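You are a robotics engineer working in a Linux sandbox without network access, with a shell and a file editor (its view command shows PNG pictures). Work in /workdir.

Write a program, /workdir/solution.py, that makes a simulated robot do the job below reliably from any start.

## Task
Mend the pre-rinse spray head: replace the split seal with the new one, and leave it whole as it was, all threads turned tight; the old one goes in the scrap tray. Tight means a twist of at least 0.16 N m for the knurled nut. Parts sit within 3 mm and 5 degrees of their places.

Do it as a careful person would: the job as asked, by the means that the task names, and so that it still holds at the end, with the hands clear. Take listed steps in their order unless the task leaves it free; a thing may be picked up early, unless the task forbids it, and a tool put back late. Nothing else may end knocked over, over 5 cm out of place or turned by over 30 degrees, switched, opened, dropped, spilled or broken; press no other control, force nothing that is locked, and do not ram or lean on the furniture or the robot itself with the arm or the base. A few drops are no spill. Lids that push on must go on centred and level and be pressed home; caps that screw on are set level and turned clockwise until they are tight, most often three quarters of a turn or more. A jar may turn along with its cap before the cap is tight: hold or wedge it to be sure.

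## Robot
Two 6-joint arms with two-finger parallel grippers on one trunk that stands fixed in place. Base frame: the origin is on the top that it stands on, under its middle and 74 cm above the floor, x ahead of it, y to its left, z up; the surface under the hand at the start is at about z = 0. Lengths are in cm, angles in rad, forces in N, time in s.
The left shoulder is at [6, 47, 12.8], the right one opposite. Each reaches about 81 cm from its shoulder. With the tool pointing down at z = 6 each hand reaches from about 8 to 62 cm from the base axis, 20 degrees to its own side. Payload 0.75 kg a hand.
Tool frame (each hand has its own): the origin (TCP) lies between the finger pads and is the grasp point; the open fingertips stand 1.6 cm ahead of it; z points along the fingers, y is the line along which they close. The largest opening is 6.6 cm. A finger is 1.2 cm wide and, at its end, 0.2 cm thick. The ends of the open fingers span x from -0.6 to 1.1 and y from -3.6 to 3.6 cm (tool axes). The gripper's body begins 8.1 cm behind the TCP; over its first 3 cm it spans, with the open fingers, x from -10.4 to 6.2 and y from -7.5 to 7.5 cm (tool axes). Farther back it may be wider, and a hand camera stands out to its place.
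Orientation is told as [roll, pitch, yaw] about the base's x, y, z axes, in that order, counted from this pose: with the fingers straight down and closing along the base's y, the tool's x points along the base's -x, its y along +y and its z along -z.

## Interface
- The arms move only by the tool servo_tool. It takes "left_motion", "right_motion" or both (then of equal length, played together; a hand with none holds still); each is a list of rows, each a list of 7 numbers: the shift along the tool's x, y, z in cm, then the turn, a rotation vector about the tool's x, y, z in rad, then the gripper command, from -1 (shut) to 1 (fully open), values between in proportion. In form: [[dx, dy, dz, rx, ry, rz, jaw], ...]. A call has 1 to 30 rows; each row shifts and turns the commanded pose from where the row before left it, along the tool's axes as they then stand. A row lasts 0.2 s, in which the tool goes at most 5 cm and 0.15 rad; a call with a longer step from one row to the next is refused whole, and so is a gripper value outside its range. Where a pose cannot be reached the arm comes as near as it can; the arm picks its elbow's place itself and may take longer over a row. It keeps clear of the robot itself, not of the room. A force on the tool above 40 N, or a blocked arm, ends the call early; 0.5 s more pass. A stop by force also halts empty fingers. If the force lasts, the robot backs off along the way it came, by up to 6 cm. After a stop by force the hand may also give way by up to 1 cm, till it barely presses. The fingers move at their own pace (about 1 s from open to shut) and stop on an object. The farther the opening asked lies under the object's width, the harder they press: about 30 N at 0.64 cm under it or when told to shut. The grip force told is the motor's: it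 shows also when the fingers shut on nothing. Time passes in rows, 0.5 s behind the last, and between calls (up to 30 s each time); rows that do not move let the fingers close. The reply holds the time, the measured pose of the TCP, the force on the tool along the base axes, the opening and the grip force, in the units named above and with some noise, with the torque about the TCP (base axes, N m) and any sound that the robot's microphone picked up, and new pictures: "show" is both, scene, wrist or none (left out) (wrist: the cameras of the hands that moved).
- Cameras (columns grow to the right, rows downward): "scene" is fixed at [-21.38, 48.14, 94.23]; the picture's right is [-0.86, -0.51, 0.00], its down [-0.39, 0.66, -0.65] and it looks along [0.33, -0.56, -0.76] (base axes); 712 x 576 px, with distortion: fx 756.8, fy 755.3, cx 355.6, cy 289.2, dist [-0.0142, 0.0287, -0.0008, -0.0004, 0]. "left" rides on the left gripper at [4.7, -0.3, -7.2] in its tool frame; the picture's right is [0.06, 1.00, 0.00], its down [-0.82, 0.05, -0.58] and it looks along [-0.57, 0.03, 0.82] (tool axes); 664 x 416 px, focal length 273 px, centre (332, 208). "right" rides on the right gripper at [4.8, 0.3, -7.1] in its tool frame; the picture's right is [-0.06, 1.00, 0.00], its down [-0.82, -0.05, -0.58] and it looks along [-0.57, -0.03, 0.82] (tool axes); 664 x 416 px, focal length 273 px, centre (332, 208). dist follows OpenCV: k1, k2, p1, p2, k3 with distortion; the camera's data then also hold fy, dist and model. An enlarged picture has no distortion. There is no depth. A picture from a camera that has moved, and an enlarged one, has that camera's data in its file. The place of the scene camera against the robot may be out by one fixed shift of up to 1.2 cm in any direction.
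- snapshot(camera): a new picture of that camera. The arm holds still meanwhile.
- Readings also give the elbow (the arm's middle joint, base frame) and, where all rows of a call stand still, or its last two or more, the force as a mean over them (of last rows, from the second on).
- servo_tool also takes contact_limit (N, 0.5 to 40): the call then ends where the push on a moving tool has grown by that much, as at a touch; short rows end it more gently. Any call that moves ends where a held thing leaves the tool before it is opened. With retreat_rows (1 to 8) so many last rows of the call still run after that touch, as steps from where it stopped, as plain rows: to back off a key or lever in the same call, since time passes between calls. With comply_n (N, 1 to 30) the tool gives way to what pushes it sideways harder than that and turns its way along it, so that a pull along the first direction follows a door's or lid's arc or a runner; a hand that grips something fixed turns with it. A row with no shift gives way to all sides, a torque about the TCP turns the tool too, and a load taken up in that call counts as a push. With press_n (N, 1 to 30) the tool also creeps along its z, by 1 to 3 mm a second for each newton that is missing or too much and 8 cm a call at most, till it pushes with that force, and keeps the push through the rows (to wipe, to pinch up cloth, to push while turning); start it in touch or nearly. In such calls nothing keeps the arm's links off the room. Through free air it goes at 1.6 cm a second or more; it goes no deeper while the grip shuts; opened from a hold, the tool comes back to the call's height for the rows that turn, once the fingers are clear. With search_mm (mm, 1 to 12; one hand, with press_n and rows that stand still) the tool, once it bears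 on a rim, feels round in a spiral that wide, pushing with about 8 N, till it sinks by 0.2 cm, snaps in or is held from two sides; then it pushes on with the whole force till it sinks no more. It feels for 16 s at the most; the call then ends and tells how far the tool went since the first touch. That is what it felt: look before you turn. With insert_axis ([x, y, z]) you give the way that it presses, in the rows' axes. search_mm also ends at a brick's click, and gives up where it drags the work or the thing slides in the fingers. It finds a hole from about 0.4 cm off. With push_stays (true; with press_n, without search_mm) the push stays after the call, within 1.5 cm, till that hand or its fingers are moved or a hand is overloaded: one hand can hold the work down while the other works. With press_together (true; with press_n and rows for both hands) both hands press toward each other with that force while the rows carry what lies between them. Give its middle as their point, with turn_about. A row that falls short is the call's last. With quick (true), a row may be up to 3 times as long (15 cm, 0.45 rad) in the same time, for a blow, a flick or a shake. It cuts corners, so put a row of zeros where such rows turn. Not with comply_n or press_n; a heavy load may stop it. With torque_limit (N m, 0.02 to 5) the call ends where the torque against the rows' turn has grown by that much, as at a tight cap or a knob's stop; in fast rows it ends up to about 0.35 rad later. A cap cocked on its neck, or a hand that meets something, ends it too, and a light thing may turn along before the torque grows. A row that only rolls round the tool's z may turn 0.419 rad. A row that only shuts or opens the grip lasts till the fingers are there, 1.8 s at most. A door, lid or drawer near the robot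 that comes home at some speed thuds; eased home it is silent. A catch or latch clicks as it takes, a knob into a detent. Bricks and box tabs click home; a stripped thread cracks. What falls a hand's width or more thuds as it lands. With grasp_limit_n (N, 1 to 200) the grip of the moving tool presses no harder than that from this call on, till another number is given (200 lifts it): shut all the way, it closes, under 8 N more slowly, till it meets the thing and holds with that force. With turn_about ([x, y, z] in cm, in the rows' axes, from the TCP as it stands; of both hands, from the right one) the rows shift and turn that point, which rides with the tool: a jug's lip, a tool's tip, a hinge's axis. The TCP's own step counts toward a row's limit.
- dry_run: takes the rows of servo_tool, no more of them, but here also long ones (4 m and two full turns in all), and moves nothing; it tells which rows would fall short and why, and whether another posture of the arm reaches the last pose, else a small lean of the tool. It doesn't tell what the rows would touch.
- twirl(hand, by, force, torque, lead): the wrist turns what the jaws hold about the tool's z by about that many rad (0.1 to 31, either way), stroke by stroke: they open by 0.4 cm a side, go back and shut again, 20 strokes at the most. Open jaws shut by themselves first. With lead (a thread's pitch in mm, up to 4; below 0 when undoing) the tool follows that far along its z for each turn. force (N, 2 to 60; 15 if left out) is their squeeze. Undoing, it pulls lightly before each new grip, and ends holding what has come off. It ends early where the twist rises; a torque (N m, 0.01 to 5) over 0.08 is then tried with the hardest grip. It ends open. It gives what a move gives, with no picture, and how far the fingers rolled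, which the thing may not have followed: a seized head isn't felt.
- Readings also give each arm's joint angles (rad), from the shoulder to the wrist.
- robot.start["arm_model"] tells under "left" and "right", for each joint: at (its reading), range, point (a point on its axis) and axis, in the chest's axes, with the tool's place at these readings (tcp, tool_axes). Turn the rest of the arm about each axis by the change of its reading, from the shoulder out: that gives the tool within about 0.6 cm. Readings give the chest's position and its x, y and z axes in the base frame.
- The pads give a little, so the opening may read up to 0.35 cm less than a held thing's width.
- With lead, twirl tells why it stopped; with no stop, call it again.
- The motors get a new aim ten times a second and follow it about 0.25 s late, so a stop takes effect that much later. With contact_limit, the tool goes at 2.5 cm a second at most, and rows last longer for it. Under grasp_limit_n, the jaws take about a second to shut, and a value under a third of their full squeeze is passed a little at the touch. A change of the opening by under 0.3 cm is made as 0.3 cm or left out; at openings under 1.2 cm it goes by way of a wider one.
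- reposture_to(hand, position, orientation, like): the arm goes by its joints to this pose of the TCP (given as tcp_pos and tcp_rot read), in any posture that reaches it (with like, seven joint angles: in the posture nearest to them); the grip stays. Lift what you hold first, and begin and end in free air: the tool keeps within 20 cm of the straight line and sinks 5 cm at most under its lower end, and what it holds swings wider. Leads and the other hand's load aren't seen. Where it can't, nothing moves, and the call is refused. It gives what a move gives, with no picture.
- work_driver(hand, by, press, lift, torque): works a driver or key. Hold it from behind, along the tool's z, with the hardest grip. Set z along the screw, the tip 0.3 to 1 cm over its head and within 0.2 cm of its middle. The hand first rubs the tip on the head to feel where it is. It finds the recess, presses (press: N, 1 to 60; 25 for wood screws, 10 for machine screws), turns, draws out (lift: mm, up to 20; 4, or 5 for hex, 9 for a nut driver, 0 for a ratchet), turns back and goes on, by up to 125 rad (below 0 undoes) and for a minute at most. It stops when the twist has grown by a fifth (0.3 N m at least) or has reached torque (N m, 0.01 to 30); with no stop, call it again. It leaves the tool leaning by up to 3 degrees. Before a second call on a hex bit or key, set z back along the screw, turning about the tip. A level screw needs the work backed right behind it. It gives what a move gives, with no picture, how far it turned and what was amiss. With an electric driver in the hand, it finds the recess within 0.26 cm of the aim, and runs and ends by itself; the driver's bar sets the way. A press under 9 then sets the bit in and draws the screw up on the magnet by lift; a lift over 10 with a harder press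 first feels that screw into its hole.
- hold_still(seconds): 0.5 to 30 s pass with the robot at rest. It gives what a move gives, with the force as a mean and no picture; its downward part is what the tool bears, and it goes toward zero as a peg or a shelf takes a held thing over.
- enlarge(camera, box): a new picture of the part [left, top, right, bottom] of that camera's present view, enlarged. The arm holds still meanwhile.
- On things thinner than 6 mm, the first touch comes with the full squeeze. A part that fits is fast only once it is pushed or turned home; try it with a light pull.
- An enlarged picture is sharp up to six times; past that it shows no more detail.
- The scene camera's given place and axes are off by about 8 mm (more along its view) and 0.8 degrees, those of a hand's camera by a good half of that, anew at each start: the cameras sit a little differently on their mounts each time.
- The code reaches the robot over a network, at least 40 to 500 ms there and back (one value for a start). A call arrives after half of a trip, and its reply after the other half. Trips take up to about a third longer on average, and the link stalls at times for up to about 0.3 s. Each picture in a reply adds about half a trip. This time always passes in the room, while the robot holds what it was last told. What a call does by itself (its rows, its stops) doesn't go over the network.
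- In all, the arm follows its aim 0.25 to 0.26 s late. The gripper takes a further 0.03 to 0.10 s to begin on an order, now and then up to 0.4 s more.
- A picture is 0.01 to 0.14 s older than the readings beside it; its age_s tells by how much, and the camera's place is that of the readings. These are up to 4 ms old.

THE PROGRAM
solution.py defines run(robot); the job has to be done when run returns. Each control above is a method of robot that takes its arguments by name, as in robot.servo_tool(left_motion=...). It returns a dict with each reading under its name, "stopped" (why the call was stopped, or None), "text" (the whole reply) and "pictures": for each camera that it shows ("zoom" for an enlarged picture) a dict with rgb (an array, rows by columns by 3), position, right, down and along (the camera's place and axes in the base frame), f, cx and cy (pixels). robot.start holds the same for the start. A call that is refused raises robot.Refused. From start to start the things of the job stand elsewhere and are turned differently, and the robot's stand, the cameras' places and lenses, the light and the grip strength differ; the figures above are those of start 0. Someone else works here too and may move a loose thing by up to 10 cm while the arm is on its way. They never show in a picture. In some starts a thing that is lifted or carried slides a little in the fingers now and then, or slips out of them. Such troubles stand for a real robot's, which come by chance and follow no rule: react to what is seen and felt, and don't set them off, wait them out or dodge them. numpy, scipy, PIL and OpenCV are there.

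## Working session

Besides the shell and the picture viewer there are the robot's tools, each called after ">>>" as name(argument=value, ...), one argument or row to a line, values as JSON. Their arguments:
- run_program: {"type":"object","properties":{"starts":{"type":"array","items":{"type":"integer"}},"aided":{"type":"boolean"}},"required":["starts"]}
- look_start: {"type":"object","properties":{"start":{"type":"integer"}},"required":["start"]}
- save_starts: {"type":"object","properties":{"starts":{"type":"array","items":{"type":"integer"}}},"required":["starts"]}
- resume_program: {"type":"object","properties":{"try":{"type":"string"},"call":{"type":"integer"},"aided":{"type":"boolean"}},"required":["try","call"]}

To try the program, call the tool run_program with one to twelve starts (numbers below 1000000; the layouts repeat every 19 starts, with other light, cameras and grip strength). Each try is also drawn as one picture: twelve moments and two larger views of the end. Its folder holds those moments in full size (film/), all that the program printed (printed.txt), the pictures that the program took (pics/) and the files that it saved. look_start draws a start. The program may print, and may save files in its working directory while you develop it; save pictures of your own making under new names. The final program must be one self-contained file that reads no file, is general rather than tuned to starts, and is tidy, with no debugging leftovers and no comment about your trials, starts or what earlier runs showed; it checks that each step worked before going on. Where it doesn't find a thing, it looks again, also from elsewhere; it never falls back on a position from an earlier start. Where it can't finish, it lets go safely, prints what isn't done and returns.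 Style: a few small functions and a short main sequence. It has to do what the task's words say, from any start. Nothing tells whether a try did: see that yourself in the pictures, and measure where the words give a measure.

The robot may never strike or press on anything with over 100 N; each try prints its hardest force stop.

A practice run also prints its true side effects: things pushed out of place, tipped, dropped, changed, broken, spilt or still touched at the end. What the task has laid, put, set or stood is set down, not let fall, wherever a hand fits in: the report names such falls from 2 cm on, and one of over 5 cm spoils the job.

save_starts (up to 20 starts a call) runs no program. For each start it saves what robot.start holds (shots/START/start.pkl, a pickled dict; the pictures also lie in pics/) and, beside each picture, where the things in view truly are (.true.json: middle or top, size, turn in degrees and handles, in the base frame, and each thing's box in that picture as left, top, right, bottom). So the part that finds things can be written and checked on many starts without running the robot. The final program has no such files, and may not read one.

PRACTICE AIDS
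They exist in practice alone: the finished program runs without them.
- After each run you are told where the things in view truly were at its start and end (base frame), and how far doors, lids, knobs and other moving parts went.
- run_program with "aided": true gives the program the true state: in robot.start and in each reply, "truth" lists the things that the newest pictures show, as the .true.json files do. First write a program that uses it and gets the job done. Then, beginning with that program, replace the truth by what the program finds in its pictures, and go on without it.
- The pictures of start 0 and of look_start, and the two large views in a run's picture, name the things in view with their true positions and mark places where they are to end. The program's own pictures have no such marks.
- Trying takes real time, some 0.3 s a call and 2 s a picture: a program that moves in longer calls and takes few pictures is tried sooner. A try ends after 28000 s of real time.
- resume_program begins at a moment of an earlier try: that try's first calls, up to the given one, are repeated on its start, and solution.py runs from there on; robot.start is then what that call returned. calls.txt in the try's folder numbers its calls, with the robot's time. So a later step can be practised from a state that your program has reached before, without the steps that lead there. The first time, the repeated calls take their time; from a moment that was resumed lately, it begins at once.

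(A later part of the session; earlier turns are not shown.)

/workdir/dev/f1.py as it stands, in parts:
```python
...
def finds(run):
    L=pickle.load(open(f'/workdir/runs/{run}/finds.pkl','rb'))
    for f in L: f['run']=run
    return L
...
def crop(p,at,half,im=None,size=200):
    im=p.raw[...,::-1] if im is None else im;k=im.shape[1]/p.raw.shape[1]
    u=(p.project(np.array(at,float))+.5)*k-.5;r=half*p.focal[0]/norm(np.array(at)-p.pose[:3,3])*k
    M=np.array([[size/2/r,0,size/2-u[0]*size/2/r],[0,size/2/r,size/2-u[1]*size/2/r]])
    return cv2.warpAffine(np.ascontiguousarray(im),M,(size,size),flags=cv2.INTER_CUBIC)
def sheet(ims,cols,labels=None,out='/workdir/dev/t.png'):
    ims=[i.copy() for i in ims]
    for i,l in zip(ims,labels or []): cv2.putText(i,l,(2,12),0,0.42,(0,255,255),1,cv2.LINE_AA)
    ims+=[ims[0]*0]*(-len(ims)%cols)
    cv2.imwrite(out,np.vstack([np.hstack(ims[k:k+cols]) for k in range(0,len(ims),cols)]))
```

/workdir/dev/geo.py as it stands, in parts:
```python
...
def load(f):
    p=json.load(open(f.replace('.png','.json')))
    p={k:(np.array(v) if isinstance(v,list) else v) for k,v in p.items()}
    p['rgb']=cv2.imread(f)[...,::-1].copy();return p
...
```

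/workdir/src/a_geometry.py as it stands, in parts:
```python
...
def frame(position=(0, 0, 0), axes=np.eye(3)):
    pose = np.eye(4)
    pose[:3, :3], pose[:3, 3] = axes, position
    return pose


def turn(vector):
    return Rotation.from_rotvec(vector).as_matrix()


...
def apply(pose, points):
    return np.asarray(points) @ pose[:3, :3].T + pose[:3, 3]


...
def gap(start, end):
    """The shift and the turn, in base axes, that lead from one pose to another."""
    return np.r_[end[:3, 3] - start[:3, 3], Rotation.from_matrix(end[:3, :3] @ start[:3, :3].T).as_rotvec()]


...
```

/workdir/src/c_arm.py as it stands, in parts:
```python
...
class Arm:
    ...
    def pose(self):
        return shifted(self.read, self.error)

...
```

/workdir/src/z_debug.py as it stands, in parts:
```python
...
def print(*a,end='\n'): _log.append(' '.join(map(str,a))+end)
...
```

>>> run_program(
  starts=[23,24,27,28],
  aided=true,
)

```text
start 23: the program ran to its end; ended at 176 s after 117 calls; force stops 0; side effects: none; picture: runs/037_start23/film.png
truly, at the start (base frame, cm): new seal middle [30.7, -15.0, 0.5], turned 177.0 degrees; spray face middle [22.5, 7.0, 8.4], turned -90.0 degrees; bumper ring middle [22.5, 7.0, 7.7], turned -90.0 degrees; knurled nut middle [22.5, 7.0, 9.9], turned -90.0 degrees; spray scrap top [27.4, 20.9, 0.4], turned -109.0 degrees; scrap tray middle [27.4, 20.9, 1.3], turned -109.0 degrees; leaflet middle [55.2, -4.3, 13.3], turned -99.0 degrees; tap spares box middle [61.5, -39.0, 5.0], turned -95.0 degrees
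truly, at the end (base frame, cm): new seal middle [30.7, -15.0, 0.5], turned 177.0 degrees; spray face middle [22.5, 7.0, 8.4], turned -90.0 degrees; bumper ring middle [22.5, 7.0, 7.7], turned -90.0 degrees; knurled nut middle [22.5, 7.0, 9.9], turned -90.0 degrees; spray scrap top [27.4, 20.9, 0.4], turned -109.0 degrees; scrap tray middle [27.4, 20.9, 1.3], turned -109.0 degrees; leaflet middle [55.2, -4.3, 13.3], turned -99.0 degrees; tap spares box middle [61.5, -39.0, 5.0], turned -95.0 degrees
 calib left 1.0 [ 4.37 -0.43 -7.3 ]
 calib right 1.0 [ 4.45  0.37 -7.35]
   reg 0.92 err [-1.44 -2.08  0.13 -4.8   0.73  1.02] z 20.5
   reg 0.89 err [-1.3  -2.05  0.01 -5.07  0.64  1.11] z 15.8
   reg 0.92 err [-0.    0.01  0.02 -5.03  0.63  1.12] z 15.8
   reg 0.89 err [-0.02  0.    0.01 -5.06  0.65  1.12] z 15.7
   reg 0.84 err [ 1.42  1.3  -0.03 -2.23 -3.16  3.7 ] z 16.0
   reg 0.93 err [ 1.63  1.19 -0.14 -1.69 -3.13  4.25] z 15.9
survey [20 34s] [23.8   8.05] 0.1 tray [28.83 22.1 ] seal [ 32.21 -13.83]
fail 2 0 17 0 -0.55 the vice isn't plain to see
fail 0 0 17 1.4 -0.55 the vice isn't plain to see
fail 0 0 17 -1.4 -0.55 the vice isn't plain to see
17

start 24: the program ran to its end; ended at 153 s after 113 calls; force stops 0; side effects: none; picture: runs/037_start24/film.png
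truly, at the start (base frame, cm): new seal middle [11.9, -28.9, 0.5], turned 62.0 degrees; spray face middle [12.5, -8.0, 8.4], turned -90.0 degrees; bumper ring middle [12.5, -8.0, 7.7], turned -90.0 degrees; knurled nut middle [12.5, -8.0, 9.9], turned -90.0 degrees; spray scrap top [15.2, 8.3, 0.4], turned -104.0 degrees; tap spares box middle [51.5, -54.0, 5.0], turned -95.0 degrees
truly, at the end (base frame, cm): new seal middle [11.9, -28.9, 0.5], turned 62.0 degrees; spray face middle [12.5, -8.0, 8.4], turned -90.0 degrees; bumper ring middle [12.5, -8.0, 7.7], turned -90.0 degrees; knurled nut middle [12.5, -8.0, 9.9], turned -90.0 degrees; spray scrap top [15.2, 8.3, 0.4], turned -104.0 degrees; scrap tray middle [15.2, 8.3, 1.3], turned -104.0 degrees; leaflet middle [47.4, -4.0, 13.3], turned -106.0 degrees
 calib left 1.0 [ 5.36 -0.75 -7.02]
 calib right 1.0 [ 4.01  0.15 -6.74]
   reg 0.97 err [ 2.37  2.1  -0.1   0.06 -6.44  3.7 ] z 19.6
   reg 0.94 err [ 2.39  1.96 -0.39 -0.08 -6.55  4.34] z 15.7
   reg 0.93 err [-0.02 -0.01 -0.4  -0.02 -6.59  4.34] z 15.7
   reg 0.93 err [-0.01 -0.03 -0.4  -0.09 -6.57  4.36] z 15.7
   reg 0.96 err [-0.28 -0.89 -0.12  0.36 -2.92 -1.76] z 15.4
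   reg 0.95 err [-0.28 -0.85 -0.19  0.22 -3.01 -1.88] z 16.0
survey [19 28s] [12.21 -8.76] 0.8 tray [14.69  7.4 ] seal [ 11.94 -29.93]
fail 2 0 17 0 -0.55 the vice isn't plain to see
fail 0 0 17 1.4 -0.55 the vice isn't plain to see
17

start 27: the program ran to its end; ended at 153 s after 101 calls; force stops 0; side effects: none; picture: runs/037_start27/film.png
truly, at the start (base frame, cm): new seal middle [29.5, -17.4, 0.5], turned 41.0 degrees; spray face middle [27.5, -8.0, 8.4], turned -90.0 degrees; bumper ring middle [27.5, -8.0, 7.7], turned -90.0 degrees; knurled nut middle [27.5, -8.0, 9.9], turned -90.0 degrees; spray scrap top [35.7, 22.9, 0.4], turned -97.0 degrees; scrap tray middle [35.7, 22.9, 1.3], turned -97.0 degrees; leaflet middle [66.7, 0.0, 13.3], turned -93.0 degrees
truly, at the end (base frame, cm): new seal middle [29.5, -17.4, 0.5], turned 41.0 degrees; spray face middle [27.5, -8.0, 8.4], turned -90.0 degrees; bumper ring middle [27.5, -8.0, 7.7], turned -90.0 degrees; knurled nut middle [27.5, -8.0, 9.9], turned -90.0 degrees; spray scrap top [35.7, 22.9, 0.4], turned -97.0 degrees; scrap tray middle [35.7, 22.9, 1.3], turned -97.0 degrees; leaflet middle [66.7, 0.0, 13.3], turned -93.0 degrees
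 calib left 1.0 [ 4.75 -0.23 -7.34]
 calib right 1.0 [ 4.21  0.95 -6.94]
   reg 0.94 err [ 1.18 -0.78  0.15 -0.94  1.11  1.71] z 20.5
   reg 0.95 err [ 1.26 -0.76  0.11 -1.03  1.19  1.59] z 16.2
   reg 0.94 err [-0.01 -0.01  0.11 -1.01  1.07  1.61] z 16.2
   reg 0.93 err [-0.01 -0.02  0.11 -0.98  1.09  1.63] z 16.2
   reg 0.95 err [-0.37  0.45  0.36 -0.68  2.34  1.49] z 16.6
   reg 0.95 err [-0.4   0.48  0.32 -0.77  2.23  1.5 ] z 15.6
survey [20 33s] [27.34 -7.44] -0.3 tray [35.74 23.57] seal [ 29.61 -17.26]
fail 0 0 17 1.4 -0.55 the vice isn't plain to see
fail 0 0 17 -1.4 -0.55 the vice isn't plain to see
15

start 28: the program ran to its end; ended at 150 s after 105 calls; force stops 0; side effects: none; picture: runs/037_start28/film.png
truly, at the start (base frame, cm): new seal middle [30.3, -14.0, 0.5], turned 179.0 degrees; spray face middle [27.5, -3.0, 8.4], turned -90.0 degrees; bumper ring middle [27.5, -3.0, 7.7], turned -90.0 degrees; knurled nut middle [27.5, -3.0, 9.9], turned -90.0 degrees; spray scrap top [18.2, 11.6, 0.4], turned -53.0 degrees; leaflet middle [58.4, 5.7, 13.3], turned -102.0 degrees; scrap tray middle [18.2, 11.6, 1.3], turned -53.0 degrees
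truly, at the end (base frame, cm): new seal middle [30.3, -14.0, 0.5], turned 179.0 degrees; spray face middle [27.5, -3.0, 8.4], turned -90.0 degrees; bumper ring middle [27.5, -3.0, 7.7], turned -90.0 degrees; knurled nut middle [27.5, -3.0, 9.9], turned -90.0 degrees; spray scrap top [18.2, 11.6, 0.4], turned -53.0 degrees; scrap tray middle [18.2, 11.6, 1.3], turned -53.0 degrees; leaflet middle [58.4, 5.7, 13.3], turned -102.0 degrees
 calib left 1.0 [ 5.74 -0.33 -7.72]
 calib right 1.0 [ 4.42  0.15 -6.7 ]
   reg 0.99 err [ 0.84 -0.49 -0.25  0.23 -2.22  3.43] z 19.9
   reg 0.96 err [ 0.93 -0.51 -0.32  0.32 -2.12  3.36] z 16.3
   reg 0.96 err [ 0.01 -0.01 -0.31  0.33 -2.06  3.38] z 16.3
   reg 0.96 err [ 0.01 -0.01 -0.32  0.36 -2.07  3.39] z 16.3
   reg 0.98 err [ 0.34 -0.4   0.17  1.25 -1.25  3.28] z 16.2
   reg 0.97 err [ 0.38 -0.43  0.15  1.45 -1.13  3.05] z 15.7
survey [22 35s] [27.87 -3.49] 0.3 tray [18.44 11.26] seal [ 31.13 -14.86]
fail 2 0 17 0 -0.55 the vice isn't plain to see
fail 0 0 17 1.4 -0.55 the vice isn't plain to see
14
```

```bash
cd /workdir && cat > dev/g1.py <<'E'
from dev.off import *
import pickle
def chain(model,q):
    link,J=np.eye(4),[]
    for axis,point,rest,angle in zip(model['axis'],model['point'],model['at'],q):
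        if any(axis):
            J.append((link[:3,:3]@axis,apply(link,point)));link=link@frame(point,turn(np.multiply(axis,angle-rest)))@frame(np.negative(point))
    tcp=apply(link,model['tcp'])
    return np.array([np.r_[np.cross(a,tcp-p),a] for a,p in J]).T
deg=lambda v:np.r_[v[:3],np.degrees(v[3:])]
D={s:pickle.load(open(f'runs/037_start{s}/errs.pkl','rb')) for s in (23,24,27,28)}
def slope(model,o):
    R=o['read'][:3,:3]
    return np.c_[chain(model,o['q']),np.eye(6)[:,:3],np.r_[R,np.zeros((3,3))]]
if __name__=='__main__':
  for s,(out,model,ch) in D.items():
    E=np.array([gap(o['read'],o['true']) for o in out]);S=np.array([slope(model,o) for o in out])
    sp=np.r_[[.05]*6,[1]*3,[1]*3];w=np.r_[[1/.1]*3,[1/.007]*3]
    A=(S*w[:,None]).reshape(-1,12)*sp;x=sp*np.linalg.solve(A.T@A+np.eye(12),A.T@(E*w).ravel())
    print(s,'joints',np.degrees(x[:6]),'base',x[6:9],'tool',x[9:])
    for o,e,sl in zip(out,E,S):
        if s in(24,27):print(f"  {str(o['arg']):26s}{o['m']:.2f}",deg(e-E[0]),deg(e-sl@x))
    print('  rms const',deg(np.sqrt(((E-E[0])**2).mean(0))),'model',deg(np.sqrt(((E-S@x)**2).mean(0))))
E
python3 -m dev.g1
```

```text
23 joints [-0.9  -0.39  0.6   2.55 -4.45  0.2 ] base [-0.34  1.25  0.1 ] tool [-0.   -0.03 -0.05]
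  rms const [0.25 0.17 0.28 0.73 0.8  0.74] model [0.09 0.12 0.09 0.71 0.36 0.19]
24 joints [ 2.58  0.25  0.97 -6.36 -2.64 -0.9 ] base [-0.44 -0.32  0.44] tool [ 0.06 -0.01 -0.05]
  (0, 0, 16, 0, 0)          0.95 [0. 0. 0. 0. 0. 0.] [-0.05  0.02  0.05 -0.11 -0.18 -0.03]
  (0, 0, 14, 0, 0)          0.93 [ 0.04 -0.04  0.01  0.08  0.15  0.41] [-0.    0.04  0.05 -0.01 -0.1  -0.01]
  (0, 0, 14, 0, 0.12)       0.96 [ 0.01 -0.2  -0.25 -0.37  0.2   0.25] [ 0.01  0.08  0.06 -0.13 -0.01  0.05]
  (0, 0, 14, 0, -0.12)      0.94 [-0.11  0.15  0.26  0.42  0.    0.65] [-0.11  0.01  0.01  0.   -0.32 -0.08]
  (0, 0, 15, 0, 0.3)        0.97 [-0.08 -0.43 -0.6  -0.8   0.3  -0.13] [0.05 0.06 0.1  0.02 0.07 0.14]
  (0, 0, 15, 0, -0.3)       0.99 [-0.24  0.53  0.63  0.51  0.1   0.58] [-0.14  0.08  0.   -0.29 -0.36 -0.44]
  (0, 0, 15, 1.3, 0)        0.95 [ 0.01 -0.1   0.01 -0.23  0.2   0.3 ] [-0.11  0.05  0.08 -0.24 -0.07 -0.13]
  (0, 0, 15, -1.3, 0)       1.00 [ 0.19 -0.04  0.04  0.21  0.31  0.22] [ 0.1  -0.08  0.06  0.07  0.08 -0.02]
  (0, 0, 17, 0, 0.55)       0.95 [-0.33 -0.56 -1.1  -1.45  0.47 -0.52] [0.12 0.07 0.06 0.   0.13 0.33]
  (0, 0, 17, 1.4, 0.55)     0.93 [-0.26  0.08 -0.24 -0.36  0.69 -1.21] [-0.02 -0.01  0.04 -0.58  0.1  -0.18]
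  (0, 0, 17, -1.4, 0.55)    0.95 [-0.53 -0.15 -0.22 -1.17 -0.45  0.07] [-0.13  0.18  0.   -0.36 -0.2   0.19]
  (0, 10, 16, 0, 0)         0.91 [-0.45  0.28 -0.22 -0.33 -0.17 -1.1 ] [-0.09  0.07 -0.12 -0.65 -0.31 -0.02]
  (0, -10, 16, 0, 0)        0.98 [ 0.56 -0.62 -0.23  0.92  0.25  0.45] [ 0.08 -0.35 -0.22  1.51 -0.01  0.11]
  (5, -10, 14, 0, 0)        0.80 [ 0.63 -0.93 -0.09  1.83  0.92  1.06] [ 0.26 -0.6  -0.11  3.02  0.45  0.29]
  (5, 10, 14, 0, 0)         0.79 [-0.27  0.5  -0.23 -1.53  0.56 -1.24] [ 0.13  0.28 -0.15 -1.44  0.39 -0.26]
  (0, 0, 22, 0, 0)          0.96 [ 0.04  0.15  0.02 -0.18 -0.01 -1.18] [-0.1   0.02  0.05 -0.21 -0.12 -0.01]
  (0, 0, 16, 0, 0)          0.92 [ 0.06  0.03 -0.   -0.08  0.11  0.01] [-0.01  0.07  0.04 -0.14 -0.09 -0.11]
  rms const [0.3  0.38 0.37 0.83 0.38 0.7 ] model [0.11 0.19 0.09 0.93 0.22 0.19]
27 joints [-0.33 -1.05  0.99  0.45  1.15 -1.91] base [ 0.36  0.81 -0.44] tool [ 0.11 -0.07 -0.24]
  (0, 0, 16, 0, 0)          0.93 [0. 0. 0. 0. 0. 0.] [ 0.04  0.09 -0.01 -0.34  0.16 -0.01]
  (0, 0, 14, 0, 0)          0.90 [ 0.    0.04  0.02 -0.05 -0.07  0.08] [ 0.05  0.13  0.02 -0.42  0.12  0.08]
  (0, 0, 14, 0, 0.12)       0.92 [-0.    0.03  0.1   0.36  0.15  0.14] [ 0.04  0.08  0.02 -0.31  0.28  0.03]
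  (0, 0, 14, 0, -0.12)      0.92 [ 0.   -0.11 -0.01 -0.09 -0.25 -0.02] [ 0.03  0.02  0.05 -0.16 -0.01  0.16]
  (0, 0, 15, 0, 0.3)        0.95 [0.02 0.09 0.17 0.82 0.27 0.39] [ 0.03  0.08 -0.02 -0.29  0.38  0.15]
  (0, 0, 15, 0, -0.3)       0.88 [ 0.   -0.01 -0.09 -1.01 -0.66 -0.71] [-0.03  0.18  0.04 -0.69 -0.32 -0.22]
  (0, 0, 15, 1.3, 0)        0.93 [ 0.11  0.01  0.04 -0.4   0.29  0.09] [ 0.02  0.15  0.04 -0.82  0.48  0.05]
  (0, 0, 15, -1.3, 0)       0.94 [ 0.15  0.03  0.01  0.22  0.24 -0.01] [ 0.18 -0.03  0.   -0.14  0.42 -0.01]
  (0, 0, 17, 0, 0.55)       0.94 [-0.02  0.11  0.25  1.32 -0.03  0.45] [-0.09  0.06 -0.05 -0.34  0.09  0.17]
  (2, 0, 17, 0, -0.55)      0.50 [-0.2  -0.77 -0.08  1.39 -1.01 -1.09] [-0.29 -0.51  0.15  2.06 -0.47 -0.13]
  (0, 0, 17, -1.4, 0.55)    0.91 [-0.07  0.25 -0.07  0.67 -1.07  0.37] [ 0.08  0.18  0.04 -0.24 -0.06  0.18]
  (0, -10, 16, 0, 0)        0.89 [-0.23 -0.19 -0.18  1.04 -0.1   0.11] [-0.   -0.14 -0.05  0.51 -0.04  0.12]
  (5, -10, 14, 0, 0)        0.71 [-0.35 -0.52 -0.3   2.77 -0.81  0.48] [-0.09 -0.52 -0.23  2.18 -0.81  0.52]
  (0, 0, 22, 0, 0)          0.94 [-0.05  0.05  0.04 -0.11 -0.06  0.17] [-0.02  0.13 -0.01 -0.48  0.02  0.06]
  (0, 0, 16, 0, 0)          0.94 [ 0.01  0.    0.03 -0.    0.06  0.15] [ 0.05  0.09  0.02 -0.38  0.21  0.13]
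  rms const [0.13 0.26 0.13 1.   0.49 0.41] model [0.1  0.22 0.08 0.88 0.34 0.18]
28 joints [-0.13 -0.4   1.01 -1.7  -1.95 -3.62] base [-0.64  0.05 -0.15] tool [ 0.09 -0.07 -0.03]
  rms const [0.11 0.21 0.11 0.83 0.88 0.49] model [0.1  0.14 0.08 0.83 0.68 0.2 ]
```

```bash
cd /workdir && cat > dev/g2.py <<'E'
from dev.g1 import *
for sp in ([.03,.015,.015,.06,.04,.04,.7,.7,.7],[.05,.05,.05,.05,.05,.05,.5,.5,.5],[.05,.05,.05,.05,.05,.05,0,0,0],[.05,.02,.02,.05,.05,.05,.5,.5,.5],[.05,.02,.02,.05,.05,.05,1,1,.3]):
  sp=np.array(sp);print(sp)
  for s,(out,model,ch) in D.items():
    out=[o for o in out if o['m']>0.85 and o['arg'][1]==0]
    E=np.array([gap(o['read'],o['true']) for o in out]);S=np.array([slope(model,o)[:,:9] for o in out])
    x=sp*(np.linalg.pinv(S[1]*sp)@E[1])
    print('  ',s,'const',deg(np.sqrt(((E-E[1])**2).mean(0))),'model',deg(np.sqrt(((E-S@x)**2).mean(0))),np.degrees(x[:6]).round(1),x[6:])
E
python3 -m dev.g2
```

```text
[0.03 0.01 0.01 0.06 0.04 0.04 0.7  0.7  0.7 ]
   23 const [0.26 0.15 0.32 0.45 0.47 0.77] model [0.07 0.08 0.04 0.42 0.18 0.07] [-0.9 -0.7 -0.   2.6 -3.5  0.2] [-0.28  1.12 -0.37]
   24 const [0.23 0.26 0.41 0.66 0.26 0.73] model [0.1  0.07 0.04 0.26 0.15 0.13] [ 2.5 -0.2  0.  -6.5 -1.3 -0.8] [-0.58 -0.24 -0.21]
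   27 const [0.06 0.08 0.09 0.61 0.39 0.29] model [0.07 0.04 0.03 0.22 0.23 0.09] [ 0.1  0.2 -0.1  0.3  1.4 -1.5] [0.37 0.35 0.24]
   28 const [0.09 0.07 0.08 0.54 0.58 0.53] model [0.06 0.06 0.06 0.26 0.26 0.16] [ 0.8 -0.   0.1 -1.7 -1.2 -2.6] [-0.05 -0.4  -0.29]
[0.05 0.05 0.05 0.05 0.05 0.05 0.5  0.5  0.5 ]
   23 const [0.26 0.15 0.32 0.45 0.47 0.77] model [0.12 0.13 0.12 0.42 0.19 0.15] [-1.1 -2.1  2.1  2.6 -4.3  0.1] [-0.13  0.42 -0.3 ]
   24 const [0.23 0.26 0.41 0.66 0.26 0.73] model [0.11 0.07 0.05 0.26 0.23 0.13] [ 3.1 -0.6  0.8 -6.5 -1.7 -0.3] [-0.15 -0.09 -0.11]
   27 const [0.06 0.08 0.09 0.61 0.39 0.29] model [0.06 0.06 0.05 0.2  0.22 0.13] [-0.   0.7 -1.1  0.3  1.9 -1.7] [0.15 0.14 0.14]
   28 const [0.09 0.07 0.08 0.54 0.58 0.53] model [0.07 0.06 0.06 0.25 0.26 0.15] [ 0.7 -0.4  0.9 -1.7 -1.7 -2.7] [-0.03 -0.22 -0.14]
[0.05 0.05 0.05 0.05 0.05 0.05 0.   0.   0.  ]
   23 const [0.26 0.15 0.32 0.45 0.47 0.77] model [0.16 0.2  0.17 0.43 0.2  0.33] [-1.2 -2.8  3.8  2.5 -5.2  0. ] [0. 0. 0.]
   24 const [0.23 0.26 0.41 0.66 0.26 0.73] model [0.12 0.06 0.06 0.27 0.26 0.12] [ 3.2 -0.7  1.2 -6.5 -2.  -0.1] [0. 0. 0.]
   27 const [0.06 0.08 0.09 0.61 0.39 0.29] model [0.06 0.09 0.06 0.2  0.21 0.21] [-0.1  1.1 -1.8  0.3  2.3 -1.7] [0. 0. 0.]
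   28 const [0.09 0.07 0.08 0.54 0.58 0.53] model [0.09 0.1  0.07 0.24 0.25 0.23] [ 0.6 -0.8  1.9 -1.7 -2.2 -2.8] [0. 0. 0.]
[0.05 0.02 0.02 0.05 0.05 0.05 0.5  0.5  0.5 ]
   23 const [0.26 0.15 0.32 0.45 0.47 0.77] model [0.09 0.09 0.06 0.42 0.18 0.07] [-1.1 -1.1  0.7  2.6 -3.8  0. ] [-0.32  0.86 -0.32]
   24 const [0.23 0.26 0.41 0.66 0.26 0.73] model [0.1  0.07 0.04 0.26 0.24 0.14] [ 3.1 -0.3  0.3 -6.5 -1.6 -0.3] [-0.18 -0.24 -0.14]
   27 const [0.06 0.08 0.09 0.61 0.39 0.29] model [0.07 0.05 0.03 0.21 0.22 0.1 ] [-0.   0.3 -0.4  0.3  1.6 -1.7] [0.25 0.32 0.17]
   28 const [0.09 0.07 0.08 0.54 0.58 0.53] model [0.07 0.06 0.06 0.25 0.25 0.14] [ 0.7 -0.1  0.4 -1.7 -1.4 -2.7] [-0.09 -0.34 -0.19]
[0.05 0.02 0.02 0.05 0.05 0.05 1.   1.   0.3 ]
   23 const [0.26 0.15 0.32 0.45 0.47 0.77] model [0.06 0.08 0.02 0.42 0.18 0.08] [-1.  -0.4  0.1  2.6 -3.9  0.2] [-0.37  1.2  -0.07]
   24 const [0.23 0.26 0.41 0.66 0.26 0.73] model [0.09 0.07 0.04 0.25 0.18 0.11] [ 2.7 -0.   0.2 -6.5 -1.6 -0.6] [-0.45 -0.31 -0.04]
   27 const [0.06 0.08 0.09 0.61 0.39 0.29] model [0.07 0.04 0.02 0.22 0.23 0.12] [ 0.2  0.  -0.2  0.3  1.7 -1.5] [0.44 0.38 0.05]
   28 const [0.09 0.07 0.08 0.54 0.58 0.53] model [0.07 0.06 0.06 0.26 0.27 0.15] [ 0.9  0.2  0.2 -1.7 -1.5 -2.5] [-0.   -0.51 -0.05]
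```

```bash
cd /workdir && cat > dev/f3.py <<'E'
from dev.f1 import *
ims=[];lab=[]
F=[f for f in finds('036_start26') if 'nut' in f['name'] and f['truth']]
up=[f for f in F if f['truth'][0]['tilt']<5 and f['truth'][0]['centre'][2]<2][-3:]
inv_=[f for f in F if f['truth'][0]['tilt']>175 and f['truth'][0]['centre'][2]<2][:3]
sd=[f for f in F if 30<f['truth'][0]['tilt']<150]
print([(f['n'],f['truth'][0]['tilt']) for f in sd][:12])
for f in up+inv_+sd[:1]+sd[6:40:8][:3]:
    p=pic(f);c=np.array(f['truth'][0]['centre'])
    r,g,b=cv2.split(p.rgb);m1=(g-b)/100;m2=np.log(g+15)-np.log(b+15)
    col=[crop(p,c,2.6,size=180)]+[crop(p,c,2.6,cv2.cvtColor(np.clip(m*170+50,0,255).astype(np.uint8),cv2.COLOR_GRAY2BGR),size=180) for m in (m1,m2)]
    ims.append(np.vstack(col));lab.append(f"t{f['truth'][0]['tilt']} z{p.pose[2,3]:.0f}")
sheet(ims,10,lab)
E
python3 -m dev.f3
```

```text
[(567, 98), (567, 98), (569, 98), (572, 98), (574, 98), (581, 98), (584, 98), (590, 98), (596, 98), (599, 98), (602, 98), (605, 98)]
```

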